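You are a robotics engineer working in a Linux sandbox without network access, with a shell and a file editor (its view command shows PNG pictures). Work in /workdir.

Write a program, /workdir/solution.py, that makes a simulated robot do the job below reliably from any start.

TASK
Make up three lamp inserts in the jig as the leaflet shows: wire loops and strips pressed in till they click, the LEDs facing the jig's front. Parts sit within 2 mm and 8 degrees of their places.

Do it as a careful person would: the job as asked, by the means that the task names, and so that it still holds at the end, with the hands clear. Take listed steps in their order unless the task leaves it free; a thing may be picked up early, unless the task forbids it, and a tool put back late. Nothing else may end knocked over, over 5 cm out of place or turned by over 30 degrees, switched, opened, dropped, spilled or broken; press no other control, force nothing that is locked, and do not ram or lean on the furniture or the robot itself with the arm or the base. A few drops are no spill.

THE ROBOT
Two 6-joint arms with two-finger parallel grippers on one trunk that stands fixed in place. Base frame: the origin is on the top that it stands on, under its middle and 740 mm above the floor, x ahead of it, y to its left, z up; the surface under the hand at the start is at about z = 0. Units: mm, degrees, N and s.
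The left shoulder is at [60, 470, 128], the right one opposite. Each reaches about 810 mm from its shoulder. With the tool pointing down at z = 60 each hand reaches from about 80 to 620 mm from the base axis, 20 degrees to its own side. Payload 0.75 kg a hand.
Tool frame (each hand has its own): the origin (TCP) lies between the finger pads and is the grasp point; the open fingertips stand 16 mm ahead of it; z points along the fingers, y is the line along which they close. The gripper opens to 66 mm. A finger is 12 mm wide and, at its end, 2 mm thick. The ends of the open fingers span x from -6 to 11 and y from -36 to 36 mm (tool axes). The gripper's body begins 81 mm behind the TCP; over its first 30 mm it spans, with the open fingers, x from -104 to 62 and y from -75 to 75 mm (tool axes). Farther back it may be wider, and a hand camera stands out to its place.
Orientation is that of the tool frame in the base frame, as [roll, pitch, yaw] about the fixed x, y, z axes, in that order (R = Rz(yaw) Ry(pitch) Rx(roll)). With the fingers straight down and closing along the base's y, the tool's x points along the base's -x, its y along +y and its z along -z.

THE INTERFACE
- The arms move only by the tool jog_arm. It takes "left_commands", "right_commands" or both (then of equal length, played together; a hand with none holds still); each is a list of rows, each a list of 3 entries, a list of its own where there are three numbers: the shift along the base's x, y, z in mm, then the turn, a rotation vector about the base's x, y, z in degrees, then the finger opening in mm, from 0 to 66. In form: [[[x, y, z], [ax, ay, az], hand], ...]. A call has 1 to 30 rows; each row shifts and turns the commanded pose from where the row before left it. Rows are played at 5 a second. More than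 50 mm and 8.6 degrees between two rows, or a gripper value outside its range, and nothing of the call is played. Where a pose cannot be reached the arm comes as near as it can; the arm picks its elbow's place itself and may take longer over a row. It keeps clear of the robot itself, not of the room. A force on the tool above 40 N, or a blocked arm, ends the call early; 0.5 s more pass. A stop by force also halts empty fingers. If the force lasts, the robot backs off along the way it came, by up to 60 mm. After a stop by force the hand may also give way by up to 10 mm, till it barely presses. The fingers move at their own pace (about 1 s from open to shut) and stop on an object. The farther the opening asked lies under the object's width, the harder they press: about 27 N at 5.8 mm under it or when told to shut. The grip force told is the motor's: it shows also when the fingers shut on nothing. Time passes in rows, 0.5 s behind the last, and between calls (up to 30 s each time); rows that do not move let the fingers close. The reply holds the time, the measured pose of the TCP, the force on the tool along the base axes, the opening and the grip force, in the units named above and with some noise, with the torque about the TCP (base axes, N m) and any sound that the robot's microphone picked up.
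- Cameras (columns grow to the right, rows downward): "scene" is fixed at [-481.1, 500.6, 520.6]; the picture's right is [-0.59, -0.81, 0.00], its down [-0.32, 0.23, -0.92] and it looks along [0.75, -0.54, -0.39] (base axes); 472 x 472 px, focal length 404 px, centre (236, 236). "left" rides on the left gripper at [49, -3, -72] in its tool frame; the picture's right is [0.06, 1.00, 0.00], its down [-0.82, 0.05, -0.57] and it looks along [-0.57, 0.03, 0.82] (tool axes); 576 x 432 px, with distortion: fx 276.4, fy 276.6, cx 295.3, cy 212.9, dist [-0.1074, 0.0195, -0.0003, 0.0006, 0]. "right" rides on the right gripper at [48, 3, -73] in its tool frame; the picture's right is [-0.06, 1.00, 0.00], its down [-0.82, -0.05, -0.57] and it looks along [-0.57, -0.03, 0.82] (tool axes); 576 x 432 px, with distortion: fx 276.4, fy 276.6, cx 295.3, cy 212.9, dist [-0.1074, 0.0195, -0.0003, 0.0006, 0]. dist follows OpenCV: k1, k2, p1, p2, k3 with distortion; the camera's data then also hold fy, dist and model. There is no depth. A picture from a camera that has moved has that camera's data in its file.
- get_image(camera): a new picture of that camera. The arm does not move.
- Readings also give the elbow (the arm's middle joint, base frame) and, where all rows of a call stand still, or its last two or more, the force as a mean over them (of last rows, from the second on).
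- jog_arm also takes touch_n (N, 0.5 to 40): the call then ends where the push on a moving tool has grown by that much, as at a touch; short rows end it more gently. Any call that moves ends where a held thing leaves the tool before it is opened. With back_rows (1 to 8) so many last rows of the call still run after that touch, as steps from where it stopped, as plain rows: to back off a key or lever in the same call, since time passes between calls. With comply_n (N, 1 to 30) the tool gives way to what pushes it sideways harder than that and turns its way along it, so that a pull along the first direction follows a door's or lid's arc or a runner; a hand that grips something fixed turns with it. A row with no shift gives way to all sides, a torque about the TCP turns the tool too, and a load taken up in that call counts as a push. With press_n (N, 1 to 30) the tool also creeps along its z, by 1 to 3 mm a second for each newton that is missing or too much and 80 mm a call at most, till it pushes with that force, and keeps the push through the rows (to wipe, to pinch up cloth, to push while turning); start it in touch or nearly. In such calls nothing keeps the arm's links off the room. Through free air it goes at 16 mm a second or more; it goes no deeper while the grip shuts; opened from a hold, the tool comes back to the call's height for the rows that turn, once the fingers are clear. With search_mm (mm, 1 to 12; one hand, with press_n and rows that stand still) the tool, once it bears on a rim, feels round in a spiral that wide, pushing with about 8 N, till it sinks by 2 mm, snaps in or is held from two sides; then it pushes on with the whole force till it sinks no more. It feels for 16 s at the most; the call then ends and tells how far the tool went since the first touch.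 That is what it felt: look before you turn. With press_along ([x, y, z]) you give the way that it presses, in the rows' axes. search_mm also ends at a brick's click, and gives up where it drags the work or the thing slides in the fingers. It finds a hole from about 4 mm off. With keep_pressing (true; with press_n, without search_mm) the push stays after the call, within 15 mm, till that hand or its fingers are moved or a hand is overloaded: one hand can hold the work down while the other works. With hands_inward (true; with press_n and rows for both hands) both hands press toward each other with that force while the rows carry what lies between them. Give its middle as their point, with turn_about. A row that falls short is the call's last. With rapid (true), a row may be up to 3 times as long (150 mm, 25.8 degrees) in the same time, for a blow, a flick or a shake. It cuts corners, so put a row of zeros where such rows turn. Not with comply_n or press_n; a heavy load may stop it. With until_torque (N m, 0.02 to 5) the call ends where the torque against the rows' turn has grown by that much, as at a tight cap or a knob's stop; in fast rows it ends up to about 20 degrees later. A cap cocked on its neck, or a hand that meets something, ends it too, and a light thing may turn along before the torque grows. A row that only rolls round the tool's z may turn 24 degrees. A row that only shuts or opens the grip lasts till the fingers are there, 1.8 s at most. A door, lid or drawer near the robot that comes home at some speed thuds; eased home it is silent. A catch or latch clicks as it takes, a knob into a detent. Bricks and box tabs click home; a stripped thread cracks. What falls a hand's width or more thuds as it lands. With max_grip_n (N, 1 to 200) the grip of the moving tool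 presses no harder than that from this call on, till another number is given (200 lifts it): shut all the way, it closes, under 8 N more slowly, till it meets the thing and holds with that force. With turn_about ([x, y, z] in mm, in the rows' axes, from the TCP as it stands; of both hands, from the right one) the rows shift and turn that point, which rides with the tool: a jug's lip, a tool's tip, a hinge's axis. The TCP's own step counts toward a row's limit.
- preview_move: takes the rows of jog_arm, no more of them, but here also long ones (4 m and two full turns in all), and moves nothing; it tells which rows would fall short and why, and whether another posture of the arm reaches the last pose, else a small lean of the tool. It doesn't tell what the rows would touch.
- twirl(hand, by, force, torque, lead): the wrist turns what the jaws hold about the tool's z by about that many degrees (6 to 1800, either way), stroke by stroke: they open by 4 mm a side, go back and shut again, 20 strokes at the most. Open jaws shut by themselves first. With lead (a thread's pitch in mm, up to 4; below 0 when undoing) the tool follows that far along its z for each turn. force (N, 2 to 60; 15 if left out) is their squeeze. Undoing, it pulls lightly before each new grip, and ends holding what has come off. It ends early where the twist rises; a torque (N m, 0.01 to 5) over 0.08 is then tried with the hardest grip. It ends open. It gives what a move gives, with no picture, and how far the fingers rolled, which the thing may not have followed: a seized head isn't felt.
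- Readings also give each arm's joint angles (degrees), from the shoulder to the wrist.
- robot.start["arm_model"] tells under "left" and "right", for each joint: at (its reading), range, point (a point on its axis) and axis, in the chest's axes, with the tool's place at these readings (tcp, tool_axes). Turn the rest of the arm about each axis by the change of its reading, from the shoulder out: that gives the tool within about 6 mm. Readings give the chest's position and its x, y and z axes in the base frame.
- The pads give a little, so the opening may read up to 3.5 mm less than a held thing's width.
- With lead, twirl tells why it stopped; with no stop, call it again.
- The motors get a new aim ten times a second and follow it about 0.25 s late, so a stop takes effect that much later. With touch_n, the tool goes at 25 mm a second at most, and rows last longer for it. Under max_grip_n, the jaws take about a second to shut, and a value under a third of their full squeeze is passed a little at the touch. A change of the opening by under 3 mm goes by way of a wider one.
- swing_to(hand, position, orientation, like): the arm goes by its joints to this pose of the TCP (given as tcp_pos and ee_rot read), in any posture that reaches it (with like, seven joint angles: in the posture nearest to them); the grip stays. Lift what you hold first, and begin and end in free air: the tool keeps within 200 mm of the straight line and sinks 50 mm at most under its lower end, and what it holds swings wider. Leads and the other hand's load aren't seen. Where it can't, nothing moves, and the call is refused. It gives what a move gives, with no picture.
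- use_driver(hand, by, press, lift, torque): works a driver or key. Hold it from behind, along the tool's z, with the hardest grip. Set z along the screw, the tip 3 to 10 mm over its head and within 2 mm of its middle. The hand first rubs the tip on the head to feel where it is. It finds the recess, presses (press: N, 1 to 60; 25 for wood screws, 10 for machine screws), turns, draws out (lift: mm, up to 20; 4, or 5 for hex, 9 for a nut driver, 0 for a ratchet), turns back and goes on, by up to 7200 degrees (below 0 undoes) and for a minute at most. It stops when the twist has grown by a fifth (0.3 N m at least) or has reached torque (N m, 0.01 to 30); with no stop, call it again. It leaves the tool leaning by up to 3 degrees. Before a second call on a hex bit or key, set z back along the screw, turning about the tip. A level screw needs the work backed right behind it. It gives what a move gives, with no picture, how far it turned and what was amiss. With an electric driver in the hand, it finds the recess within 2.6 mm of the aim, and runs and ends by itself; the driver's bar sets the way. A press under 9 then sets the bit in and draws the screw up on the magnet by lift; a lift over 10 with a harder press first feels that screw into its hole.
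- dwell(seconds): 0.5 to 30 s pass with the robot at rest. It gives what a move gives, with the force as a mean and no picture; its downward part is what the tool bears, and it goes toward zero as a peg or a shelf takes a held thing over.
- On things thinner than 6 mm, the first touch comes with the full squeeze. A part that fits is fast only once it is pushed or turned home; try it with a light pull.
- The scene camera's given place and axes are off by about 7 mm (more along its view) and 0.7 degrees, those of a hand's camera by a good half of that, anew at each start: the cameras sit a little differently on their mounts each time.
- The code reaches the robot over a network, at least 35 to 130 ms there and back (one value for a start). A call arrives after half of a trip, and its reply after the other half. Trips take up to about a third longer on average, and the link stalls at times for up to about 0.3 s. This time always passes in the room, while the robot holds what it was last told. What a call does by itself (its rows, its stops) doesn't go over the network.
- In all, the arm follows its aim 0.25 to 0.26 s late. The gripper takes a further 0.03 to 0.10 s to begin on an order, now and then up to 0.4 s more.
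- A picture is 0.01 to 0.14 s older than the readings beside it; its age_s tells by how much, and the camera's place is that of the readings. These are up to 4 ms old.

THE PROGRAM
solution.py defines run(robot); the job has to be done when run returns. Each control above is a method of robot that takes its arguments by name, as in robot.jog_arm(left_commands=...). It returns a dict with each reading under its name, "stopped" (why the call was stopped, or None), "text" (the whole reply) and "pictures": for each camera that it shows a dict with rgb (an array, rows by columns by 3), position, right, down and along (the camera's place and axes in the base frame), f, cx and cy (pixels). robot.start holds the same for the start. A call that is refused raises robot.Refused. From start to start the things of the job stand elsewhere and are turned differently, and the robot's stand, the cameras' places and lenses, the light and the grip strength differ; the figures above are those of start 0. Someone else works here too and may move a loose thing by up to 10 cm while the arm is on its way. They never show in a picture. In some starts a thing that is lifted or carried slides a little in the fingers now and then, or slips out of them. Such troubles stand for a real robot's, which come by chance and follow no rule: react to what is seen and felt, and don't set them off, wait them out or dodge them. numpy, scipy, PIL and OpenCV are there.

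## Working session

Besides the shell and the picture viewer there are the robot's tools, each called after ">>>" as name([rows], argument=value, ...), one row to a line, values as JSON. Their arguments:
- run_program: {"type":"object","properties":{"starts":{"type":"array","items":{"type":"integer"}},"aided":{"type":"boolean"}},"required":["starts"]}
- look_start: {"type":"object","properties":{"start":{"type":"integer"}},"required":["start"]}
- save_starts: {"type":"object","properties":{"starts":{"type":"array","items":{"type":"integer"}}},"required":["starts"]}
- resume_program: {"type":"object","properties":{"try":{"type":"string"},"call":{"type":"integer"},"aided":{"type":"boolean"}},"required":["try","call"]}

Start 0 reads:
time_s: 0.0
left_tcp_pos: [287.2, 3.9, 209.6]
left_ee_rot: [178.8, -0.6, 179.5]
left_ft_force: [0.1, -0.1, 0.3]
left_moment: [0.01, -0.01, 0.0]
left_gripper_width: 65.9
left_finger_force: 0.0
left_joint angles: [64.0, 39.3, 0.0, 33.9, 0.1, 108.2, 63.5]
left_elbow: [164.0, 258.0, 323.1]
right_tcp_pos: [374.6, -370.8, 235.7]
right_ee_rot: [-179.7, -1.1, -179.9]
right_ft_force: [0.2, 0.2, -1.0]
right_moment: [0.0, 0.02, 0.03]
right_gripper_width: 65.9
right_finger_force: 0.1
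right_joint angles: [17.5, -4.8, 0.0, 94.1, 0.0, 91.9, 17.3]
right_elbow: [91.8, -460.0, 432.0]
chest position: [-0.1, 0.1, 128.1]
chest axes: [[1.0, -0.0002, 0.0], [0.0002, 1.0, 0.0], [0.0, 0.0, 1.0]]
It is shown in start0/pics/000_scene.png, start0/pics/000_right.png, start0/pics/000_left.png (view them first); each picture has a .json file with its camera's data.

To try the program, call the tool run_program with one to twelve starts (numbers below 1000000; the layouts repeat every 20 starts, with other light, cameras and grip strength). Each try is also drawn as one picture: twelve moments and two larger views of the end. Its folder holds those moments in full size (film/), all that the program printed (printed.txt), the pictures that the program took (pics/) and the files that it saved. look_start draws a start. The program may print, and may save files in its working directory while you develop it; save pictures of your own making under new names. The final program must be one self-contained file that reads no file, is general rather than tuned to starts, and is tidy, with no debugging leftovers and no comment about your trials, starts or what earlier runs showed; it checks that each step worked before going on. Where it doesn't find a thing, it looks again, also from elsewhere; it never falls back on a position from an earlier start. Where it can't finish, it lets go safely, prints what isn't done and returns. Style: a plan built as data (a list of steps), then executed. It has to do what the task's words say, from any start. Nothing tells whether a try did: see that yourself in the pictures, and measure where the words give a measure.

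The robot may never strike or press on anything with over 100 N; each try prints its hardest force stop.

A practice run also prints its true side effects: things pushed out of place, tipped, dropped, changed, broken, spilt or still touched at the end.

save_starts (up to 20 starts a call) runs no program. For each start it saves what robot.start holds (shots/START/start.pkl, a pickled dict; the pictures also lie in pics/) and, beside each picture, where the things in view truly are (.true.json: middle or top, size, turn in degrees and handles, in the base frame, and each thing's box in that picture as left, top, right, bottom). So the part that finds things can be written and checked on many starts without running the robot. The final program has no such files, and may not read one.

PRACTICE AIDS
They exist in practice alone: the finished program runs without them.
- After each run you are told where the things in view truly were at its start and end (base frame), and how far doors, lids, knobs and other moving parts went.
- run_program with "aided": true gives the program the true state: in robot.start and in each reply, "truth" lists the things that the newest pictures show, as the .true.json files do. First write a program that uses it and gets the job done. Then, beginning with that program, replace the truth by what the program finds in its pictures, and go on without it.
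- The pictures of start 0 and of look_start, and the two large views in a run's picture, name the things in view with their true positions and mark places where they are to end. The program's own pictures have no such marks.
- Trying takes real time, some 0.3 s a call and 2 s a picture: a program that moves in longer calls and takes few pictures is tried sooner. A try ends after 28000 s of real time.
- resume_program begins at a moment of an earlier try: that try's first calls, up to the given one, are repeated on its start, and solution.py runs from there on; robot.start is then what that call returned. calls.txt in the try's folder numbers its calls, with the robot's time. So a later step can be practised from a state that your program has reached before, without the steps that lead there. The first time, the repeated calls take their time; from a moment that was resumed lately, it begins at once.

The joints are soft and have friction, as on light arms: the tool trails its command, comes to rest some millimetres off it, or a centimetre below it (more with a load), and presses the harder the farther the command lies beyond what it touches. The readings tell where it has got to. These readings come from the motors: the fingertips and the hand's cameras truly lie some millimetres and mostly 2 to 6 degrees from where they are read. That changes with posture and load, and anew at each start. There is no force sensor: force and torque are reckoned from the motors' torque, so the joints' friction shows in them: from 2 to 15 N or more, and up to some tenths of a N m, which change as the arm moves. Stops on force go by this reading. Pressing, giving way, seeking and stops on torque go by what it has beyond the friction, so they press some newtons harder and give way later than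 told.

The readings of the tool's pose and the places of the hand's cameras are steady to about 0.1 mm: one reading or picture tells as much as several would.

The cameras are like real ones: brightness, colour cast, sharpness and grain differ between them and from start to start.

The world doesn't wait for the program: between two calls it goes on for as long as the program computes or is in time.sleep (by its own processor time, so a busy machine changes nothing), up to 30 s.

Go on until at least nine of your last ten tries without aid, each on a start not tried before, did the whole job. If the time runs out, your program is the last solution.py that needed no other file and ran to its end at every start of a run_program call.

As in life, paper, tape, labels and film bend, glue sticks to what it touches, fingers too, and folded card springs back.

```bash
cd /workdir; ls -laR . | head -50; cat start0/pics/*.json; nproc; free -g; python3 -V
```

```text
.:
total 16
drwxr-xr-x  4 agent agent 4096 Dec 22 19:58 .
drwxr-xr-x 22 root  root  4096 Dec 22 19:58 ..
drwxr-xr-x  2 agent agent 4096 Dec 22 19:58 pics
drwxr-xr-x  3 agent agent 4096 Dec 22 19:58 start0

./pics:
total 8
drwxr-xr-x 2 agent agent 4096 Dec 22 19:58 .
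drwxr-xr-x 4 agent agent 4096 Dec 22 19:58 ..

./start0:
total 12
drwxr-xr-x 3 agent agent 4096 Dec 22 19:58 .
drwxr-xr-x 4 agent agent 4096 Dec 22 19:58 ..
drwxr-xr-x 2 agent agent 4096 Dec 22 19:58 pics

./start0/pics:
total 904
drwxr-xr-x 2 agent agent   4096 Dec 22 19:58 .
drwxr-xr-x 3 agent agent   4096 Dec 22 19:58 ..
-rw-r--r-- 1 agent agent    273 Jan  1  1970 000_left.json
-rw-r--r-- 1 agent agent 277936 Jan  1  1970 000_left.png
-rw-r--r-- 1 agent agent    277 Jan  1  1970 000_right.json
-rw-r--r-- 1 agent agent 294083 Jan  1  1970 000_right.png
-rw-r--r-- 1 agent agent    197 Jan  1  1970 000_scene.json
-rw-r--r-- 1 agent agent 329191 Jan  1  1970 000_scene.png
{"position": [239.7, -0.5, 283.4], "right": [-0.0508, 0.9985, 0.0219], "down": [0.8231, 0.0295, 0.5671], "along": [0.5656, 0.0469, -0.8234], "f": 276.4, "cx": 295.3, "cy": 212.9, "fy": 276.6, "dist": [-0.1074, 0.0195, -0.0003, 0.0006, 0], "model": "radial", "age_s": 0.035}{"position": [328.4, -368.7, 309.4], "right": [0.0577, 0.9983, -0.0059], "down": [0.8277, -0.0446, 0.5594], "along": [0.5582, -0.0372, -0.8289], "f": 276.4, "cx": 295.3, "cy": 212.9, "fy": 276.6, "dist": [-0.1074, 0.0195, -0.0003, 0.0006, 0], "model": "radial", "age_s": 0.042}{"position": [-481.1, 500.6, 520.6], "right": [-0.5862, -0.8102, 0.0], "down": [-0.3173, 0.2296, -0.9201], "along": [0.7454, -0.5394, -0.3916], "f": 403.7, "cx": 236.0, "cy": 236.0, "age_s": 0.129}2
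               total        used        free      shared  buff/cache   available
Mem:               3           0           3           0           0           3
Swap:              0           0           0
Python 3.13.15
```

View /workdir/start0/pics/000_scene.png

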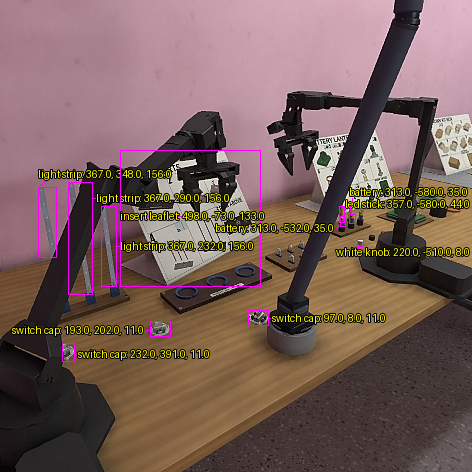

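View /workdir/start0/pics/000_right.png

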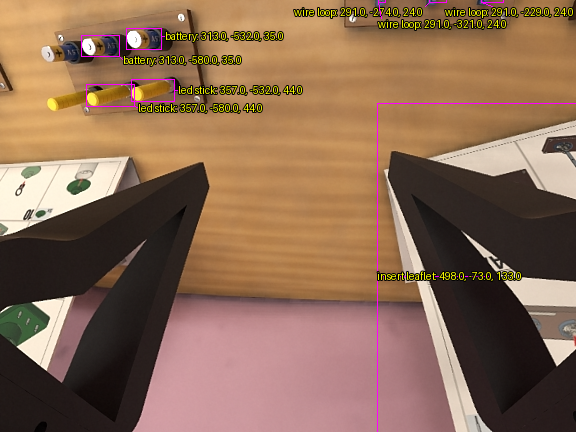

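View /workdir/start0/pics/000_left.png

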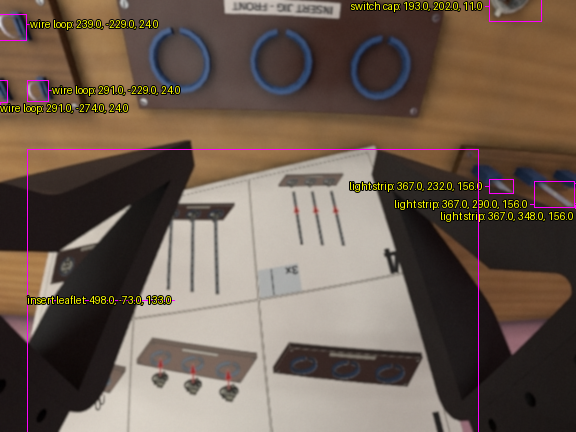

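>>> save_starts(starts=[0,1,2,3,4,5,6,7,8,9,10,11,12,13,14,15,16,17,18,19])

```text
shots/0: start.pkl, pics/000_scene.true.json, pics/000_right.true.json, pics/000_left.true.json
shots/1: start.pkl, pics/000_scene.true.json, pics/000_right.true.json, pics/000_left.true.json
shots/2: start.pkl, pics/000_scene.true.json, pics/000_right.true.json, pics/000_left.true.json
shots/3: start.pkl, pics/000_scene.true.json, pics/000_right.true.json, pics/000_left.true.json
shots/4: start.pkl, pics/000_scene.true.json, pics/000_right.true.json, pics/000_left.true.json
shots/5: start.pkl, pics/000_scene.true.json, pics/000_right.true.json, pics/000_left.true.json
shots/6: start.pkl, pics/000_scene.true.json, pics/000_right.true.json, pics/000_left.true.json
shots/7: start.pkl, pics/000_scene.true.json, pics/000_right.true.json, pics/000_left.true.json
shots/8: start.pkl, pics/000_scene.true.json, pics/000_right.true.json, pics/000_left.true.json
shots/9: start.pkl, pics/000_scene.true.json, pics/000_right.true.json, pics/000_left.true.json
shots/10: start.pkl, pics/000_scene.true.json, pics/000_right.true.json, pics/000_left.true.json
shots/11: start.pkl, pics/000_scene.true.json, pics/000_right.true.json, pics/000_left.true.json
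shots/12: start.pkl, pics/000_scene.true.json, pics/000_right.true.json, pics/000_left.true.json
shots/13: start.pkl, pics/000_scene.true.json, pics/000_right.true.json, pics/000_left.true.json
shots/14: start.pkl, pics/000_scene.true.json, pics/000_right.true.json, pics/000_left.true.json
shots/15: start.pkl, pics/000_scene.true.json, pics/000_right.true.json, pics/000_left.true.json
shots/16: start.pkl, pics/000_scene.true.json, pics/000_right.true.json, pics/000_left.true.json
shots/17: start.pkl, pics/000_scene.true.json, pics/000_right.true.json, pics/000_left.true.json
shots/18: start.pkl, pics/000_scene.true.json, pics/000_right.true.json, pics/000_left.true.json
shots/19: start.pkl, pics/000_scene.true.json, pics/000_right.true.json, pics/000_left.true.json
```

>>> look_start(start=1)

```text
time_s: 0.0
left_tcp_pos: [396.0, 468.9, 261.9]
left_ee_rot: [180.0, -1.1, 179.5]
left_ft_force: [-0.3, -0.9, -0.1]
left_moment: [0.01, 0.0, 0.03]
left_gripper_width: 66.0
left_finger_force: 0.0
left_joint angles: [0.2, -3.5, 0.0, 87.6, 0.0, 96.9, -0.4]
left_elbow: [101.1, 469.9, 431.1]
right_tcp_pos: [347.8, -331.6, 269.3]
right_ee_rot: [-179.6, -1.1, 180.0]
right_ft_force: [-0.2, -0.7, -0.2]
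right_moment: [-0.02, -0.04, -0.02]
right_gripper_width: 66.0
right_finger_force: 0.1
right_joint angles: [25.6, -6.4, 0.0, 89.5, 0.1, 98.1, 25.6]
right_elbow: [82.8, -459.0, 433.0]
chest position: [0.1, -0.2, 127.9]
chest axes: [[1.0, -0.0002, 0.0], [0.0002, 1.0, 0.0], [0.0, 0.0, 1.0]]
pictures: runs/002_start1/pics/000_scene.png, runs/002_start1/pics/000_right.png, runs/002_start1/pics/000_left.png
```

```bash
cd /workdir; ls -R shots/0 runs; for f in shots/0/pics/*.true.json; do echo $f; cat $f; echo; done; python3 -c "
import pickle
d=pickle.load(open('shots/0/start.pkl','rb'))
for k,v in d.items():
    if k=='pictures':
        for c,p in v.items(): print(c,{a:(b if a!='rgb' else b.shape) for a,b in p.items()})
    else: print(k,v)
"; pip list 2>/dev/null
```

```text
runs:
002_start1

runs/002_start1:
pics

runs/002_start1/pics:
000_left.json
000_left.png
000_right.json
000_right.png
000_scene.json
000_scene.png

shots/0:
pics
start.pkl

shots/0/pics:
000_left.json
000_left.png
000_left.true.json
000_right.json
000_right.png
000_right.true.json
000_scene.json
000_scene.png
000_scene.true.json
shots/0/pics/000_left.true.json
{"time_s": 0.0, "things": [{"name": "switch cap", "centre": [193.0, 202.0, 11.0], "size": [46.0, 42.0, 21.0], "yaw": -19.0, "tilt": 0, "foot_top_z": [0.0, 21.0], "box": [489, -20, 541, 21]}, {"name": "switch cap", "centre": [97.0, 8.0, 11.0], "size": [46.0, 42.0, 21.0], "yaw": 22.0, "tilt": 0, "foot_top_z": [0.0, 21.0]}, {"name": "switch cap", "centre": [232.0, 391.0, 11.0], "size": [46.0, 42.0, 21.0], "yaw": -173.0, "tilt": 0, "foot_top_z": [0.0, 21.0]}, {"name": "wire loop", "centre": [239.0, -229.0, 24.0], "size": [2.0, 16.0, 25.0], "yaw": -90.0, "tilt": 3, "foot_top_z": [12.0, 37.0], "box": [-2, 14, 26, 40]}, {"name": "light strip", "centre":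 [367.0, 348.0, 156.0], "size": [2.0, 10.0, 288.0], "yaw": 180.0, "tilt": 1, "foot_top_z": [12.0, 300.0], "box": [574, 183, 602, 203]}, {"name": "wire loop", "centre": [291.0, -229.0, 24.0], "size": [2.0, 16.0, 25.0], "yaw": -90.0, "tilt": 3, "foot_top_z": [12.0, 37.0], "box": [27, 80, 48, 101]}, {"name": "light strip", "centre": [367.0, 290.0, 156.0], "size": [2.0, 10.0, 288.0], "yaw": 180.0, "tilt": 1, "foot_top_z": [12.0, 300.0], "box": [534, 181, 574, 207]}, {"name": "wire loop", "centre": [291.0, -274.0, 24.0], "size": [2.0, 16.0, 25.0], "yaw": -90.0, "tilt": 3, "foot_top_z": [12.0, 37.0], "box": [-7, 80, 7, 102]}, {"name": "wire loop", "centre": [291.0, -321.0, 24.0], "size": [2.0, 16.0, 25.0], "yaw": -90.0, "tilt": 3, "foot_top_z": [12.0, 37.0]}, {"name": "light strip", "centre": [367.0, 232.0, 156.0], "size": [2.0, 10.0, 288.0], "yaw": 180.0, "tilt": 1, "foot_top_z": [12.0, 300.0], "box": [489, 179, 513, 193]}, {"name": "led stick", "centre": [357.0, -532.0, 44.0], "size": [13.0, 13.0, 66.0], "yaw": -90.0, "tilt": 0, "foot_top_z": [11.0, 77.0]}, {"name": "insert leaflet", "centre": [498.0, -73.0, 133.0], "size": [420.0, 193.0, 265.0], "yaw": -74.0, "tilt": 0, "foot_top_z": [0.0, 265.0], "box": [27, 149, 478, 447]}, {"name": "battery", "centre": [313.0, -532.0, 35.0], "size": [14.0, 14.0, 50.0], "yaw": -90.0, "tilt": 0, "foot_top_z": [10.0, 60.0]}, {"name": "led stick", "centre": [357.0, -580.0, 44.0], "size": [13.0, 13.0, 66.0], "yaw": -90.0, "tilt": 0, "foot_top_z": [11.0, 77.0]}, {"name": "battery", "centre": [313.0, -580.0, 35.0], "size": [14.0, 14.0, 50.0], "yaw": -90.0, "tilt": 0, "foot_top_z": [10.0, 60.0]}, {"name": "white knob", "centre": [220.0, -510.0, 8.0], "size": [19.0, 19.0, 15.0], "yaw": -90.0, "tilt": 0, "foot_top_z": [0.0, 15.0]}]}
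shots/0/pics/000_right.true.json
{"time_s": 0.0, "things": [{"name": "switch cap", "centre": [193.0, 202.0, 11.0], "size": [46.0, 42.0, 21.0], "yaw": -19.0, "tilt": 0, "foot_top_z": [0.0, 21.0]}, {"name": "switch cap", "centre": [97.0, 8.0, 11.0], "size": [46.0, 42.0, 21.0], "yaw": 22.0, "tilt": 0, "foot_top_z": [0.0, 21.0]}, {"name": "switch cap", "centre": [232.0, 391.0, 11.0], "size": [46.0, 42.0, 21.0], "yaw": -173.0, "tilt": 0, "foot_top_z": [0.0, 21.0]}, {"name": "wire loop", "centre": [239.0, -229.0, 24.0], "size": [2.0, 16.0, 25.0], "yaw": -90.0, "tilt": 3, "foot_top_z": [12.0, 37.0]}, {"name": "light strip", "centre": [367.0, 348.0, 156.0], "size": [2.0, 10.0, 288.0], "yaw": 180.0, "tilt": 1, "foot_top_z": [12.0, 300.0]}, {"name": "wire loop", "centre": [291.0, -229.0, 24.0], "size": [2.0, 16.0, 25.0], "yaw": -90.0, "tilt": 3, "foot_top_z": [12.0, 37.0], "box": [481, -20, 503, 2]}, {"name": "light strip", "centre": [367.0, 290.0, 156.0], "size": [2.0, 10.0, 288.0], "yaw": 180.0, "tilt": 1, "foot_top_z": [12.0, 300.0]}, {"name": "wire loop", "centre": [291.0, -274.0, 24.0], "size": [2.0, 16.0, 25.0], "yaw": -90.0, "tilt": 3, "foot_top_z": [12.0, 37.0], "box": [429, -25, 446, 2]}, {"name": "wire loop", "centre": [291.0, -321.0, 24.0], "size": [2.0, 16.0, 25.0], "yaw": -90.0, "tilt": 3, "foot_top_z": [12.0, 37.0], "box": [378, -22, 385, 2]}, {"name": "light strip", "centre": [367.0, 232.0, 156.0], "size": [2.0, 10.0, 288.0], "yaw": 180.0, "tilt": 1, "foot_top_z": [12.0, 300.0]}, {"name": "led stick", "centre": [357.0, -532.0, 44.0], "size": [13.0, 13.0, 66.0], "yaw": -90.0, "tilt": 0, "foot_top_z": [11.0, 77.0], "box": [131, 79, 174, 101]}, {"name": "insert leaflet", "centre": [498.0, -73.0, 133.0], "size": [420.0, 193.0, 265.0], "yaw": -74.0, "tilt": 0, "foot_top_z":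 [0.0, 265.0], "box": [377, 103, 600, 453]}, {"name": "battery", "centre": [313.0, -532.0, 35.0], "size": [14.0, 14.0, 50.0], "yaw": -90.0, "tilt": 0, "foot_top_z": [10.0, 60.0], "box": [126, 28, 161, 49]}, {"name": "led stick", "centre": [357.0, -580.0, 44.0], "size": [13.0, 13.0, 66.0], "yaw": -90.0, "tilt": 0, "foot_top_z": [11.0, 77.0], "box": [86, 84, 134, 106]}, {"name": "battery", "centre": [313.0, -580.0, 35.0], "size": [14.0, 14.0, 50.0], "yaw": -90.0, "tilt": 0, "foot_top_z": [10.0, 60.0], "box": [81, 35, 119, 56]}, {"name": "white knob", "centre": [220.0, -510.0, 8.0], "size": [19.0, 19.0, 15.0], "yaw": -90.0, "tilt": 0, "foot_top_z": [0.0, 15.0]}]}
shots/0/pics/000_scene.true.json
{"time_s": 0.0, "things": [{"name": "switch cap", "centre": [193.0, 202.0, 11.0], "size": [46.0, 42.0, 21.0], "yaw": -19.0, "tilt": 0, "foot_top_z": [0.0, 21.0], "box": [150, 321, 170, 336]}, {"name": "switch cap", "centre": [97.0, 8.0, 11.0], "size": [46.0, 42.0, 21.0], "yaw": 22.0, "tilt": 0, "foot_top_z": [0.0, 21.0], "box": [248, 310, 268, 325]}, {"name": "switch cap", "centre": [232.0, 391.0, 11.0], "size": [46.0, 42.0, 21.0], "yaw": -173.0, "tilt": 0, "foot_top_z": [0.0, 21.0], "box": [62, 343, 74, 361]}, {"name": "wire loop", "centre": [239.0, -229.0, 24.0], "size": [2.0, 16.0, 25.0], "yaw": -90.0, "tilt": 3, "foot_top_z": [12.0, 37.0]}, {"name": "light strip", "centre": [367.0, 348.0, 156.0], "size": [2.0, 10.0, 288.0], "yaw": 180.0, "tilt": 1, "foot_top_z": [12.0, 300.0], "box": [38, 187, 56, 257]}, {"name": "wire loop", "centre": [291.0, -229.0, 24.0], "size": [2.0, 16.0, 25.0], "yaw": -90.0, "tilt": 3, "foot_top_z": [12.0, 37.0]}, {"name": "light strip", "centre": [367.0, 290.0, 156.0], "size": [2.0, 10.0, 288.0], "yaw": 180.0, "tilt": 1, "foot_top_z": [12.0, 300.0], "box":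 [68, 182, 92, 294]}, {"name": "wire loop", "centre": [291.0, -274.0, 24.0], "size": [2.0, 16.0, 25.0], "yaw": -90.0, "tilt": 3, "foot_top_z": [12.0, 37.0]}, {"name": "wire loop", "centre": [291.0, -321.0, 24.0], "size": [2.0, 16.0, 25.0], "yaw": -90.0, "tilt": 3, "foot_top_z": [12.0, 37.0]}, {"name": "light strip", "centre": [367.0, 232.0, 156.0], "size": [2.0, 10.0, 288.0], "yaw": 180.0, "tilt": 1, "foot_top_z": [12.0, 300.0], "box": [101, 206, 116, 286]}, {"name": "led stick", "centre": [357.0, -532.0, 44.0], "size": [13.0, 13.0, 66.0], "yaw": -90.0, "tilt": 0, "foot_top_z": [11.0, 77.0]}, {"name": "insert leaflet", "centre": [498.0, -73.0, 133.0], "size": [420.0, 193.0, 265.0], "yaw": -74.0, "tilt": 0, "foot_top_z": [0.0, 265.0], "box": [120, 150, 260, 286]}, {"name": "battery", "centre": [313.0, -532.0, 35.0], "size": [14.0, 14.0, 50.0], "yaw": -90.0, "tilt": 0, "foot_top_z": [10.0, 60.0], "box": [340, 216, 345, 226]}, {"name": "led stick", "centre": [357.0, -580.0, 44.0], "size": [13.0, 13.0, 66.0], "yaw": -90.0, "tilt": 0, "foot_top_z": [11.0, 77.0], "box": [339, 206, 344, 222]}, {"name": "battery", "centre": [313.0, -580.0, 35.0], "size": [14.0, 14.0, 50.0], "yaw": -90.0, "tilt": 0, "foot_top_z": [10.0, 60.0], "box": [349, 214, 355, 223]}, {"name": "white knob", "centre": [220.0, -510.0, 8.0], "size": [19.0, 19.0, 15.0], "yaw": -90.0, "tilt": 0, "foot_top_z": [0.0, 15.0], "box": [357, 239, 363, 246]}]}
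stopped None
text time_s: 0.0
left_tcp_pos: [287.2, 3.9, 209.6]
left_ee_rot: [178.8, -0.6, 179.5]
left_ft_force: [0.1, -0.1, 0.3]
left_moment: [0.01, -0.01, 0.0]
left_gripper_width: 65.9
left_finger_force: 0.0
left_joint angles: [64.0, 39.3, 0.0, 33.9, 0.1, 108.2, 63.5]
left_elbow: [164.0, 258.0, 323.1]
right_tcp_pos: [374.6, -370.8, 235.7]
right_ee_rot: [-179.7, -1.1, -179.9]
right_ft_force: [0.2, 0.2, -1.0]
right_moment: [0.0, 0.02, 0.03]
right_gripper_width: 65.9
right_finger_force: 0.1
right_joint angles: [17.5, -4.8, 0.0, 94.1, 0.0, 91.9, 17.3]
right_elbow: [91.8, -460.0, 432.0]
chest position: [-0.1, 0.1, 128.1]
chest axes: [[1.0, -0.0002, 0.0], [0.0002, 1.0, 0.0], [0.0, 0.0, 1.0]]
time_s 0.0
left_tcp_pos [287.2, 3.9, 209.6]
left_ee_rot [178.8, -0.6, 179.5]
left_ft_force [0.1, -0.1, 0.3]
left_moment [0.01, -0.01, 0.0]
left_gripper_width 65.9
left_finger_force 0.0
left_joint angles [64.0, 39.3, 0.0, 33.9, 0.1, 108.2, 63.5]
left_elbow [164.0, 258.0, 323.1]
right_tcp_pos [374.6, -370.8, 235.7]
right_ee_rot [-179.7, -1.1, -179.9]
right_ft_force [0.2, 0.2, -1.0]
right_moment [0.0, 0.02, 0.03]
right_gripper_width 65.9
right_finger_force 0.1
right_joint angles [17.5, -4.8, 0.0, 94.1, 0.0, 91.9, 17.3]
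right_elbow [91.8, -460.0, 432.0]
chest position [-0.1, 0.1, 128.1]
chest axes [[1.0, -0.0002, 0.0], [0.0002, 1.0, 0.0], [0.0, 0.0, 1.0]]
scene {'position': array([-481.1,  500.6,  520.6]), 'right': array([-0.5862, -0.8102,  0.    ]), 'down': array([-0.3173,  0.2296, -0.9201]), 'along': array([ 0.7454, -0.5394, -0.3916]), 'f': 403.7, 'cx': 236.0, 'cy': 236.0, 'age_s': 0.129, 'rgb': (472, 472, 3)}
right {'position': array([ 328.4, -368.7,  309.4]), 'right': array([ 0.0577,  0.9983, -0.0059]), 'down': array([ 0.8277, -0.0446,  0.5594]), 'along': array([ 0.5582, -0.0372, -0.8289]), 'f': 276.4, 'cx': 295.3, 'cy': 212.9, 'fy': 276.6, 'dist': array([-0.1074,  0.0195, -0.0003,  0.0006,  0.    ]), 'model': 'radial', 'age_s': 0.042, 'rgb': (432, 576, 3)}
left {'position': array([239.7,  -0.5, 283.4]), 'right': array([-0.0508,  0.9985,  0.0219]), 'down': array([0.8231, 0.0295, 0.5671]), 'along': array([ 0.5656,  0.0469, -0.8234]), 'f': 276.4, 'cx': 295.3, 'cy': 212.9, 'fy': 276.6, 'dist': array([-0.1074,  0.0195, -0.0003,  0.0006,  0.    ]), 'model': 'radial', 'age_s': 0.035, 'rgb': (432, 576, 3)}
arm_model {'left': {'at': [63.98, 39.27, 0.0, 33.91, 0.08, 108.19, 63.45], 'range': [[-175.0, 175.0], [-104.0, 70.0], [0.0, 0.0], [2.0, 178.0], [-175.0, 175.0], [-105.0, 126.0], [-175.0, 175.0]], 'point': [[60.0, 470.0, -48.0], [60.0, 470.0, 0.0], [60.0, 470.0, 0.0], [163.5, 257.9, 194.6], [247.5, 85.9, 252.5], [289.5, -0.1, 281.4], [288.3, 2.0, 176.7]], 'axis': [[0.0, 0.0, -1.0], [0.8987, 0.4386, 0.0], [0.0, 0.0, 0.0], [0.8987, 0.4386, 0.0], [-0.4199, 0.8602, -0.2894], [0.8988, 0.4383, -0.0013], [0.0117, -0.0209, 0.9997]], 'slides': [False, False, False, False, False, False, False], 'tcp': [287.2, 4.0, 81.7], 'tool_axes': [[-0.9999, 0.0088, 0.0111], [0.009, 0.9997, 0.0208], [-0.0109, 0.0209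, -0.9997]]}, 'right': {'at': [17.48, -4.83, 0.0, 94.14, 0.05, 91.9, 17.32], 'range': [[-175.0, 175.0], [-104.0, 70.0], [0.0, 0.0], [2.0, 178.0], [-175.0, 175.0], [-105.0, 126.0], [-175.0, 175.0]], 'point': [[60.0, -470.0, -48.0], [60.0, -470.0, 0.0], [60.0, -470.0, 0.0], [92.5, -459.8, 304.0], [283.3, -399.7, 306.4], [378.6, -369.7, 307.6], [376.5, -370.3, 202.9]], 'axis': [[0.0, 0.0, 1.0], [-0.3003, 0.9538, 0.0], [0.0, 0.0, 0.0], [-0.3003, 0.9538, 0.0], [0.9538, 0.3003, 0.0121], [-0.3003, 0.9538, 0.0008], [-0.0203, -0.0056, -0.9998]], 'slides': [False, False, False, False, False, False, False], 'tcp': [374.7, -370.8, 107.9], 'tool_axes': [[-0.9998, -0.0019, 0.0195], [-0.002, 1.0, -0.0055], [-0.0195, -0.0056, -0.9998]]}}
```

View /workdir/runs/002_start1/pics/000_scene.png

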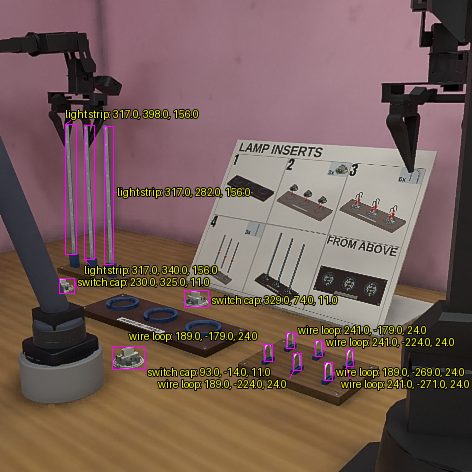

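```bash
cd /workdir; mkdir -p view; cat > survey.py <<'E'
import pickle,json,numpy as np,cv2
ims=[]
for s in range(20):
    d=pickle.load(open(f'shots/{s}/start.pkl','rb'))
    t=json.load(open(f'shots/{s}/pics/000_scene.true.json'))['things']
    print('== start',s,d['left_tcp_pos'],d['left_ee_rot'],d['right_tcp_pos'],d['right_ee_rot'],d['scene']['position'],d['scene']['f'],d['scene']['rgb'].shape, d['left']['f'],d['left']['rgb'].shape,d['arm_model']['left']['point'][0])
    for n in ['switch cap','wire loop','light strip','insert leaflet']:
        print('  ',n,[(x['centre'],x['yaw']) for x in t if x['name']==n])
    print('   other',[(x['name'],x['centre']) for x in t if x['name'] not in ['switch cap','wire loop','light strip','insert leaflet']])
    im=cv2.resize(d['scene']['rgb'],(472,472)).copy()
    cv2.putText(im,str(s),(5,25),0,0.8,(255,255,0),2)
    ims.append(im)
for k in range(2):
    a=ims[k*10:k*10+10]+[ims[0]*0]*2
    cv2.imwrite(f'view/scenes{k}.png',np.vstack([np.hstack(a[i*4:i*4+4]) for i in range(3)])[:,:,::-1])
E
python3 survey.py
```

```text
Traceback (most recent call last):
  File "/workdir/survey.py", line 6, in <module>
    print('== start',s,d['left_tcp_pos'],d['left_ee_rot'],d['right_tcp_pos'],d['right_ee_rot'],d['scene']['position'],d['scene']['f'],d['scene']['rgb'].shape, d['left']['f'],d['left']['rgb'].shape,d['arm_model']['left']['point'][0])
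                                                                                               ~^^^^^^^^^
KeyError: 'scene'
```

View /workdir/view/scenes0.png

```text
The path /workdir/view/scenes0.png does not exist. Please provide a valid path.
```

View /workdir/view/scenes1.png

```text
The path /workdir/view/scenes1.png does not exist. Please provide a valid path.
```

```bash
cd /workdir; sed -i "s/d\['scene'\]/d['pictures']['scene']/g; s/d\['left'\]/d['pictures']['left']/g" survey.py; python3 survey.py; pip list 2>/dev/null; python3 -c "import cv2,scipy,numpy;print(cv2.__version__,scipy.__version__,numpy.__version__)"
```

```text
== start 0 [287.2, 3.9, 209.6] [178.8, -0.6, 179.5] [374.6, -370.8, 235.7] [-179.7, -1.1, -179.9] [-481.1  500.6  520.6] 403.7 (472, 472, 3) 276.4 (432, 576, 3) [60.0, 470.0, -48.0]
   switch cap [([193.0, 202.0, 11.0], -19.0), ([97.0, 8.0, 11.0], 22.0), ([232.0, 391.0, 11.0], -173.0)]
   wire loop [([239.0, -229.0, 24.0], -90.0), ([291.0, -229.0, 24.0], -90.0), ([291.0, -274.0, 24.0], -90.0), ([291.0, -321.0, 24.0], -90.0)]
   light strip [([367.0, 348.0, 156.0], 180.0), ([367.0, 290.0, 156.0], 180.0), ([367.0, 232.0, 156.0], 180.0)]
   insert leaflet [([498.0, -73.0, 133.0], -74.0)]
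   other [('led stick', [357.0, -532.0, 44.0]), ('battery', [313.0, -532.0, 35.0]), ('led stick', [357.0, -580.0, 44.0]), ('battery', [313.0, -580.0, 35.0]), ('white knob', [220.0, -510.0, 8.0])]
== start 1 [396.0, 468.9, 261.9] [180.0, -1.1, 179.5] [347.8, -331.6, 269.3] [-179.6, -1.1, 180.0] [-403.7 -612.9  357.6] 606.0 (472, 472, 3) 276.4 (432, 576, 3) [60.0, 470.0, -48.0]
   switch cap [([329.0, 74.0, 11.0], -2.0), ([93.0, -14.0, 11.0], 83.0), ([230.0, 325.0, 11.0], 64.0)]
   wire loop [([189.0, -179.0, 24.0], -90.0), ([189.0, -224.0, 24.0], -90.0), ([189.0, -269.0, 24.0], -90.0), ([241.0, -179.0, 24.0], -90.0), ([241.0, -224.0, 24.0], -90.0), ([241.0, -271.0, 24.0], -90.0)]
   light strip [([317.0, 398.0, 156.0], 180.0), ([317.0, 340.0, 156.0], 180.0), ([317.0, 282.0, 156.0], 180.0)]
   insert leaflet []
   other [('led stick', [307.0, -482.0, 44.0]), ('battery', [263.0, -482.0, 35.0]), ('led stick', [307.0, -530.0, 44.0]), ('battery', [263.0, -530.0, 35.0])]
== start 2 [284.2, 51.3, 265.9] [178.8, -0.7, 179.6] [312.5, -278.6, 314.8] [-179.3, -0.8, -179.9] [ 122.1 -792.   451.2] 470.1 (472, 472, 3) 276.4 (432, 576, 3) [60.0, 470.0, -48.0]
   switch cap [([397.0, 291.0, 11.0], 128.0), ([99.0, 306.0, 11.0], -38.0), ([92.0, 127.0, 11.0], 89.0)]
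   wire loop [([189.0, -179.0, 24.0], -90.0), ([189.0, -224.0, 24.0], -90.0), ([189.0, -269.0, 24.0], -90.0), ([241.0, -179.0, 24.0], -90.0), ([241.0, -224.0, 24.0], -90.0), ([241.0, -271.0, 24.0], -90.0)]
   light strip [([317.0, 398.0, 156.0], 180.0), ([317.0, 340.0, 156.0], 180.0), ([317.0, 282.0, 156.0], 180.0)]
   insert leaflet [([466.0, -102.0, 133.0], -81.0)]
   other [('led stick', [307.0, -482.0, 44.0]), ('battery', [263.0, -482.0, 35.0]), ('led stick', [307.0, -530.0, 44.0])]
== start 3 [394.7, 470.1, 202.3] [179.9, -1.1, 179.7] [267.8, -321.9, 340.3] [-179.4, -0.8, -179.9] [-349.6 -620.9  541.1] 536.7 (472, 472, 3) 276.4 (432, 576, 3) [60.0, 470.0, -48.0]
   switch cap [([165.0, 75.0, 11.0], -120.0), ([156.0, 170.0, 11.0], 171.0), ([182.0, 258.0, 11.0], -70.0)]
   wire loop [([239.0, -229.0, 24.0], -90.0), ([239.0, -274.0, 24.0], -90.0), ([239.0, -319.0, 24.0], -90.0), ([291.0, -229.0, 24.0], -90.0), ([291.0, -274.0, 24.0], -90.0), ([291.0, -321.0, 24.0], -90.0)]
   light strip [([367.0, 348.0, 156.0], 180.0), ([367.0, 290.0, 156.0], -180.0), ([367.0, 232.0, 156.0], -180.0)]
   insert leaflet [([462.0, -135.0, 133.0], -82.0)]
   other [('led stick', [357.0, -532.0, 44.0]), ('battery', [313.0, -532.0, 35.0]), ('white knob', [220.0, -510.0, 8.0])]
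== start 4 [369.4, 196.4, 211.4] [179.1, -1.2, 180.0] [330.1, -121.1, 211.2] [-179.2, -0.9, -179.5] [-253.5 -472.   430.8] 564.5 (472, 472, 3) 276.4 (432, 576, 3) [60.0, 470.0, -48.0]
   switch cap [([346.0, 219.0, 11.0], 146.0), ([241.0, 549.0, 11.0], 97.0), ([140.0, 122.0, 11.0], -55.0)]
   wire loop [([239.0, -79.0, 24.0], -90.0), ([239.0, -124.0, 24.0], -90.0), ([239.0, -169.0, 24.0], -90.0), ([291.0, -79.0, 24.0], -90.0), ([291.0, -124.0, 24.0], -90.0), ([291.0, -171.0, 24.0], -90.0)]
   light strip [([367.0, 498.0, 156.0], 180.0), ([367.0, 440.0, 156.0], 180.0), ([367.0, 382.0, 156.0], 180.0)]
   insert leaflet [([518.0, 5.0, 133.0], -98.0)]
   other [('led stick', [357.0, -382.0, 44.0]), ('battery', [313.0, -382.0, 35.0]), ('white knob', [220.0, -360.0, 8.0])]
== start 5 [287.5, 10.3, 209.6] [178.8, -0.7, 179.6] [317.0, -318.6, 332.4] [-179.5, -0.9, -179.9] [-795.9 -493.9  565.2] 532.5 (472, 472, 3) 276.4 (432, 576, 3) [60.0, 470.0, -48.0]
   switch cap [([309.0, 425.0, 11.0], -142.0), ([122.0, 2.0, 11.0], -25.0), ([116.0, 224.0, 11.0], -156.0)]
   wire loop [([239.0, -229.0, 24.0], -90.0), ([239.0, -274.0, 24.0], -90.0), ([239.0, -319.0, 24.0], -90.0), ([291.0, -229.0, 24.0], -90.0), ([291.0, -274.0, 24.0], -90.0), ([291.0, -321.0, 24.0], -90.0)]
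   light strip [([367.0, 348.0, 156.0], 180.0), ([367.0, 290.0, 156.0], 180.0), ([367.0, 232.0, 156.0], 180.0)]
   insert leaflet [([519.0, -23.0, 133.0], -105.0)]
   other [('led stick', [357.0, -532.0, 44.0]), ('battery', [313.0, -532.0, 35.0]), ('led stick', [357.0, -580.0, 44.0])]
== start 6 [287.1, 4.3, 209.8] [178.8, -0.6, 179.5] [273.5, -224.4, 322.1] [-179.2, -0.7, -179.8] [  21.3 -753.4  419.7] 526.3 (472, 472, 3) 276.4 (432, 576, 3) [60.0, 470.0, -48.0]
   switch cap [([216.0, 164.0, 11.0], -124.0), ([337.0, 358.0, 11.0], -159.0), ([279.0, 454.0, 11.0], -11.0)]
   wire loop [([289.0, -179.0, 24.0], -90.0), ([289.0, -224.0, 24.0], -90.0), ([289.0, -269.0, 24.0], -90.0), ([341.0, -179.0, 24.0], -90.0), ([341.0, -224.0, 24.0], -90.0), ([341.0, -271.0, 24.0], -90.0)]
   light strip [([417.0, 398.0, 156.0], 180.0), ([417.0, 340.0, 156.0], -180.0), ([417.0, 282.0, 156.0], -180.0)]
   insert leaflet [([553.0, 23.0, 133.0], -79.0)]
   other [('white knob', [270.0, -460.0, 8.0]), ('battery', [363.0, -482.0, 35.0]), ('led stick', [407.0, -482.0, 44.0])]
== start 7 [287.1, 7.3, 209.5] [178.8, -0.6, 179.5] [446.8, -381.3, 212.2] [-179.7, -1.0, -179.8] [-161.7 -508.3  773.5] 511.7 (472, 472, 3) 276.4 (432, 576, 3) [60.0, 470.0, -48.0]
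   switch cap [([338.0, 368.0, 11.0], -137.0), ([107.0, 269.0, 11.0], -2.0), ([190.0, 153.0, 11.0], -69.0)]
   wire loop [([289.0, -229.0, 24.0], -90.0), ([341.0, -229.0, 24.0], -90.0), ([341.0, -274.0, 24.0], -90.0)]
   light strip [([417.0, 348.0, 156.0], 180.0), ([417.0, 290.0, 156.0], -180.0), ([417.0, 232.0, 156.0], -180.0)]
   insert leaflet [([547.0, -47.0, 133.0], -89.0)]
   other [('led stick', [407.0, -532.0, 44.0]), ('battery', [363.0, -532.0, 35.0]), ('led stick', [407.0, -580.0, 44.0]), ('battery', [363.0, -580.0, 35.0]), ('led stick', [407.0, -628.0, 44.0]), ('battery', [363.0, -628.0, 35.0])]
== start 8 [350.8, 29.8, 209.1] [178.8, -0.8, 179.5] [326.8, -260.4, 276.0] [-179.3, -0.8, -179.8] [-260.2 -561.3  514.4] 482.1 (472, 472, 3) 276.4 (432, 576, 3) [60.0, 470.0, -48.0]
   switch cap [([179.0, 67.0, 11.0], -101.0), ([553.0, 399.0, 11.0], -70.0), ([169.0, 142.0, 11.0], -160.0)]
   wire loop [([289.0, -129.0, 24.0], -90.0), ([289.0, -174.0, 24.0], -90.0), ([289.0, -219.0, 24.0], -90.0), ([341.0, -129.0, 24.0], -90.0), ([341.0, -174.0, 24.0], -90.0), ([341.0, -221.0, 24.0], -90.0)]
   light strip [([417.0, 448.0, 156.0], 180.0), ([417.0, 390.0, 156.0], 180.0), ([417.0, 332.0, 156.0], 180.0)]
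   insert leaflet [([562.0, 72.0, 133.0], -92.0)]
   other [('led stick', [407.0, -432.0, 44.0]), ('battery', [363.0, -432.0, 35.0]), ('white knob', [270.0, -410.0, 8.0])]
== start 9 [351.0, 31.0, 209.4] [178.8, -0.7, 179.7] [329.4, -256.7, 212.9] [-179.4, -0.9, -179.7] [-647.  -760.2  551.1] 648.4 (472, 472, 3) 276.4 (432, 576, 3) [60.0, 470.0, -48.0]
   switch cap [([468.0, 431.0, 11.0], -90.0), ([190.0, 415.0, 11.0], 179.0)]
   wire loop [([291.0, -129.0, 24.0], -90.0), ([291.0, -174.0, 24.0], -90.0), ([291.0, -221.0, 24.0], -90.0)]
   light strip [([367.0, 448.0, 156.0], 180.0), ([367.0, 394.0, 156.0], -180.0), ([367.0, 332.0, 156.0], -180.0)]
   insert leaflet [([546.0, 138.0, 133.0], -90.0)]
   other [('led stick', [357.0, -432.0, 44.0]), ('battery', [313.0, -432.0, 35.0]), ('led stick', [357.0, -480.0, 44.0]), ('battery', [313.0, -480.0, 35.0]), ('led stick', [357.0, -528.0, 44.0]), ('battery', [313.0, -528.0, 35.0])]
== start 10 [337.7, 102.2, 237.6] [179.0, -0.8, 179.6] [394.0, -279.3, 211.7] [-179.4, -1.0, -179.8] [-201.3 -566.9  475.4] 641.8 (472, 472, 3) 276.4 (432, 576, 3) [60.0, 470.0, -48.0]
   switch cap [([419.0, 145.0, 11.0], 151.0), ([332.0, 291.0, 11.0], 103.0), ([439.0, 229.0, 11.0], -80.0)]
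   wire loop [([289.0, -129.0, 24.0], -90.0), ([289.0, -174.0, 24.0], -90.0), ([289.0, -219.0, 24.0], -90.0), ([341.0, -129.0, 24.0], -90.0), ([341.0, -174.0, 24.0], -90.0), ([341.0, -221.0, 24.0], -90.0)]
   light strip [([417.0, 448.0, 156.0], 180.0), ([417.0, 390.0, 156.0], 180.0), ([417.0, 332.0, 156.0], 180.0)]
   insert leaflet []
   other [('led stick', [407.0, -432.0, 44.0]), ('battery', [363.0, -432.0, 35.0]), ('led stick', [407.0, -480.0, 44.0]), ('battery', [363.0, -480.0, 35.0])]
== start 11 [345.6, 67.4, 210.0] [178.9, -0.8, 179.6] [353.7, -359.2, 234.1] [-179.5, -1.0, -180.0] [ -100.3 -1089.    602.4] 648.4 (472, 472, 3) 276.4 (432, 576, 3) [60.0, 470.0, -48.0]
   switch cap [([564.0, 252.0, 11.0], 65.0), ([415.0, 70.0, 11.0], 17.0), ([183.0, -50.0, 11.0], 122.0)]
   wire loop [([289.0, -229.0, 24.0], -90.0), ([289.0, -274.0, 24.0], -90.0), ([289.0, -319.0, 24.0], -90.0), ([341.0, -229.0, 24.0], -90.0), ([341.0, -274.0, 24.0], -90.0), ([341.0, -321.0, 24.0], -90.0)]
   light strip [([417.0, 348.0, 156.0], 180.0), ([417.0, 290.0, 156.0], 180.0), ([417.0, 232.0, 156.0], 180.0)]
   insert leaflet []
   other [('led stick', [407.0, -532.0, 44.0]), ('battery', [363.0, -532.0, 35.0]), ('white knob', [270.0, -510.0, 8.0]), ('led stick', [407.0, -580.0, 44.0])]
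== start 12 [350.5, 31.4, 209.6] [178.9, -0.8, 179.5] [348.5, -388.3, 284.4] [-179.7, -1.0, -179.8] [ 133.5 -846.4  436.9] 469.0 (472, 472, 3) 276.4 (432, 576, 3) [60.0, 470.0, -48.0]
   switch cap [([232.0, 406.0, 11.0], -134.0), ([427.0, 254.0, 11.0], 134.0), ([-15.0, 329.0, 11.0], -173.0)]
   wire loop [([189.0, -229.0, 24.0], -90.0), ([189.0, -274.0, 24.0], -90.0), ([189.0, -319.0, 24.0], -90.0), ([241.0, -274.0, 24.0], -90.0), ([241.0, -321.0, 24.0], -90.0)]
   light strip [([317.0, 348.0, 156.0], 180.0), ([317.0, 290.0, 156.0], 180.0), ([317.0, 232.0, 156.0], 180.0)]
   insert leaflet [([483.0, -133.0, 133.0], -82.0)]
   other [('led stick', [307.0, -532.0, 44.0]), ('battery', [263.0, -532.0, 35.0]), ('led stick', [307.0, -580.0, 44.0]), ('battery', [263.0, -580.0, 35.0])]
== start 13 [287.5, -1.6, 209.6] [178.8, -0.7, 179.5] [329.2, -258.2, 268.8] [-179.2, -0.9, -179.8] [-319.6 -528.7  322.1] 599.7 (472, 472, 3) 276.4 (432, 576, 3) [60.0, 470.0, -48.0]
   switch cap [([428.0, 71.0, 11.0], -106.0), ([215.0, 253.0, 11.0], 112.0), ([144.0, 76.0, 11.0], 18.0)]
   wire loop [([289.0, -179.0, 24.0], -90.0), ([289.0, -224.0, 24.0], -90.0), ([289.0, -269.0, 24.0], -90.0), ([341.0, -179.0, 24.0], -90.0), ([341.0, -224.0, 24.0], -90.0), ([341.0, -271.0, 24.0], -90.0)]
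   light strip [([417.0, 398.0, 156.0], 180.0), ([417.0, 340.0, 156.0], 180.0), ([417.0, 282.0, 156.0], 180.0)]
   insert leaflet [([600.0, 47.0, 133.0], -93.0)]
   other [('led stick', [407.0, -482.0, 44.0]), ('battery', [363.0, -482.0, 35.0]), ('white knob', [270.0, -460.0, 8.0])]
== start 14 [351.1, 32.2, 209.6] [178.9, -0.6, 179.5] [392.1, -277.1, 212.2] [-179.3, -1.0, -179.9] [-340.7 -550.9  343.4] 535.2 (472, 472, 3) 276.4 (432, 576, 3) [60.0, 470.0, -48.0]
   switch cap [([99.0, 11.0, 11.0], 110.0)]
   wire loop [([239.0, -179.0, 24.0], -90.0), ([239.0, -224.0, 24.0], -90.0), ([239.0, -269.0, 24.0], -90.0), ([291.0, -179.0, 24.0], -90.0), ([291.0, -224.0, 24.0], -90.0), ([291.0, -271.0, 24.0], -90.0)]
   light strip [([367.0, 398.0, 156.0], 180.0), ([367.0, 340.0, 156.0], 180.0), ([367.0, 282.0, 156.0], 180.0)]
   insert leaflet [([498.0, -27.0, 133.0], -92.0)]
   other [('led stick', [357.0, -482.0, 44.0]), ('battery', [313.0, -482.0, 35.0]), ('led stick', [357.0, -530.0, 44.0])]
== start 15 [349.9, 38.7, 210.0] [179.0, -0.8, 179.6] [298.9, -292.9, 307.9] [-179.4, -0.8, -179.9] [  47.5 -829.6  385.1] 612.4 (472, 472, 3) 276.4 (432, 576, 3) [60.0, 470.0, -48.0]
   switch cap [([260.0, 236.0, 11.0], 89.0), ([87.0, 107.0, 11.0], 49.0), ([217.0, 384.0, 11.0], 96.0)]
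   wire loop [([289.0, -229.0, 24.0], -90.0), ([289.0, -274.0, 24.0], -90.0), ([289.0, -319.0, 24.0], -90.0), ([341.0, -229.0, 24.0], -90.0), ([341.0, -274.0, 24.0], -90.0), ([341.0, -321.0, 24.0], -90.0)]
   light strip [([417.0, 348.0, 156.0], 180.0), ([417.0, 290.0, 156.0], 180.0), ([417.0, 232.0, 156.0], 180.0)]
   insert leaflet [([577.0, -131.0, 133.0], -78.0)]
   other [('battery', [363.0, -532.0, 35.0]), ('led stick', [407.0, -532.0, 44.0]), ('white knob', [270.0, -510.0, 8.0])]
== start 16 [329.2, 126.5, 211.1] [179.0, -0.8, 179.7] [337.2, -247.0, 258.3] [-179.3, -0.9, -179.8] [-593.5 -703.5  461.3] 648.4 (472, 472, 3) 276.4 (432, 576, 3) [60.0, 470.0, -48.0]
   switch cap [([410.0, 210.0, 11.0], -161.0), ([211.0, 245.0, 11.0], -94.0), ([328.0, 519.0, 11.0], 56.0)]
   wire loop [([289.0, -129.0, 24.0], -90.0), ([289.0, -174.0, 24.0], -90.0), ([289.0, -219.0, 24.0], -90.0), ([341.0, -129.0, 24.0], -90.0), ([341.0, -174.0, 24.0], -90.0), ([341.0, -221.0, 24.0], -90.0)]
   light strip [([417.0, 448.0, 156.0], 180.0), ([417.0, 390.0, 156.0], 180.0), ([417.0, 332.0, 156.0], 180.0)]
   insert leaflet [([496.0, -60.0, 133.0], -94.0)]
   other [('led stick', [407.0, -432.0, 44.0]), ('battery', [363.0, -432.0, 35.0]), ('white knob', [270.0, -410.0, 8.0])]
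== start 17 [343.8, 77.7, 210.7] [178.9, -0.7, 179.6] [343.9, -236.9, 240.9] [-179.2, -0.8, -179.9] [-199.3 -624.4  528.4] 526.1 (472, 472, 3) 276.4 (432, 576, 3) [60.0, 470.0, -48.0]
   switch cap [([195.0, 293.0, 11.0], -56.0), ([130.0, 75.0, 11.0], 155.0), ([96.0, 341.0, 11.0], -10.0)]
   wire loop [([239.0, -179.0, 24.0], -90.0), ([239.0, -224.0, 24.0], -90.0), ([239.0, -269.0, 24.0], -90.0), ([291.0, -179.0, 24.0], -90.0), ([291.0, -224.0, 24.0], -90.0), ([291.0, -271.0, 24.0], -90.0)]
   light strip [([366.0, 398.0, 156.0], 180.0), ([367.0, 340.0, 156.0], 180.0), ([367.0, 282.0, 156.0], 180.0)]
   insert leaflet [([467.0, 17.0, 133.0], -95.0)]
   other [('led stick', [357.0, -482.0, 44.0]), ('battery', [313.0, -482.0, 35.0]), ('led stick', [357.0, -530.0, 44.0])]
== start 18 [394.3, 471.3, 202.0] [-180.0, -1.1, -179.9] [270.5, -319.2, 340.8] [-179.5, -0.8, -179.8] [  37.7 -183.2 1040.5] 451.2 (472, 472, 3) 276.4 (432, 576, 3) [60.0, 470.0, -48.0]
   switch cap [([375.0, 24.0, 11.0], -68.0), ([128.0, 201.0, 11.0], -79.0), ([69.0, 108.0, 11.0], 10.0)]
   wire loop [([239.0, -229.0, 24.0], -90.0), ([239.0, -274.0, 24.0], -90.0), ([239.0, -319.0, 24.0], -90.0), ([291.0, -229.0, 24.0], -90.0), ([291.0, -274.0, 24.0], -90.0), ([291.0, -321.0, 24.0], -90.0)]
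   light strip [([367.0, 348.0, 156.0], 180.0), ([367.0, 290.0, 156.0], -180.0), ([367.0, 232.0, 156.0], -180.0)]
   insert leaflet []
   other [('led stick', [357.0, -532.0, 44.0]), ('battery', [313.0, -532.0, 35.0]), ('white knob', [220.0, -510.0, 8.0]), ('led stick', [357.0, -580.0, 44.0])]
== start 19 [325.3, 137.1, 211.3] [179.0, -0.8, 179.7] [334.2, -107.9, 211.0] [-179.2, -0.9, -179.5] [-281.5 -522.5  342.4] 463.2 (472, 472, 3) 276.4 (432, 576, 3) [60.0, 470.0, -48.0]
   switch cap [([180.0, 257.0, 11.0], 104.0), ([296.0, 370.0, 11.0], -103.0), ([213.0, 420.0, 11.0], -174.0)]
   wire loop [([289.0, -79.0, 24.0], -90.0), ([289.0, -124.0, 24.0], -90.0), ([289.0, -169.0, 24.0], -90.0), ([341.0, -79.0, 24.0], -90.0), ([341.0, -124.0, 24.0], -90.0), ([341.0, -171.0, 24.0], -90.0)]
   light strip [([417.0, 498.0, 156.0], 180.0), ([417.0, 440.0, 156.0], 180.0), ([417.0, 382.0, 156.0], 180.0)]
   insert leaflet [([544.0, 81.0, 133.0], -100.0)]
   other [('battery', [363.0, -382.0, 35.0]), ('led stick', [407.0, -382.0, 44.0]), ('white knob', [270.0, -360.0, 8.0])]
4.12.0 1.16.1 2.3.5
```

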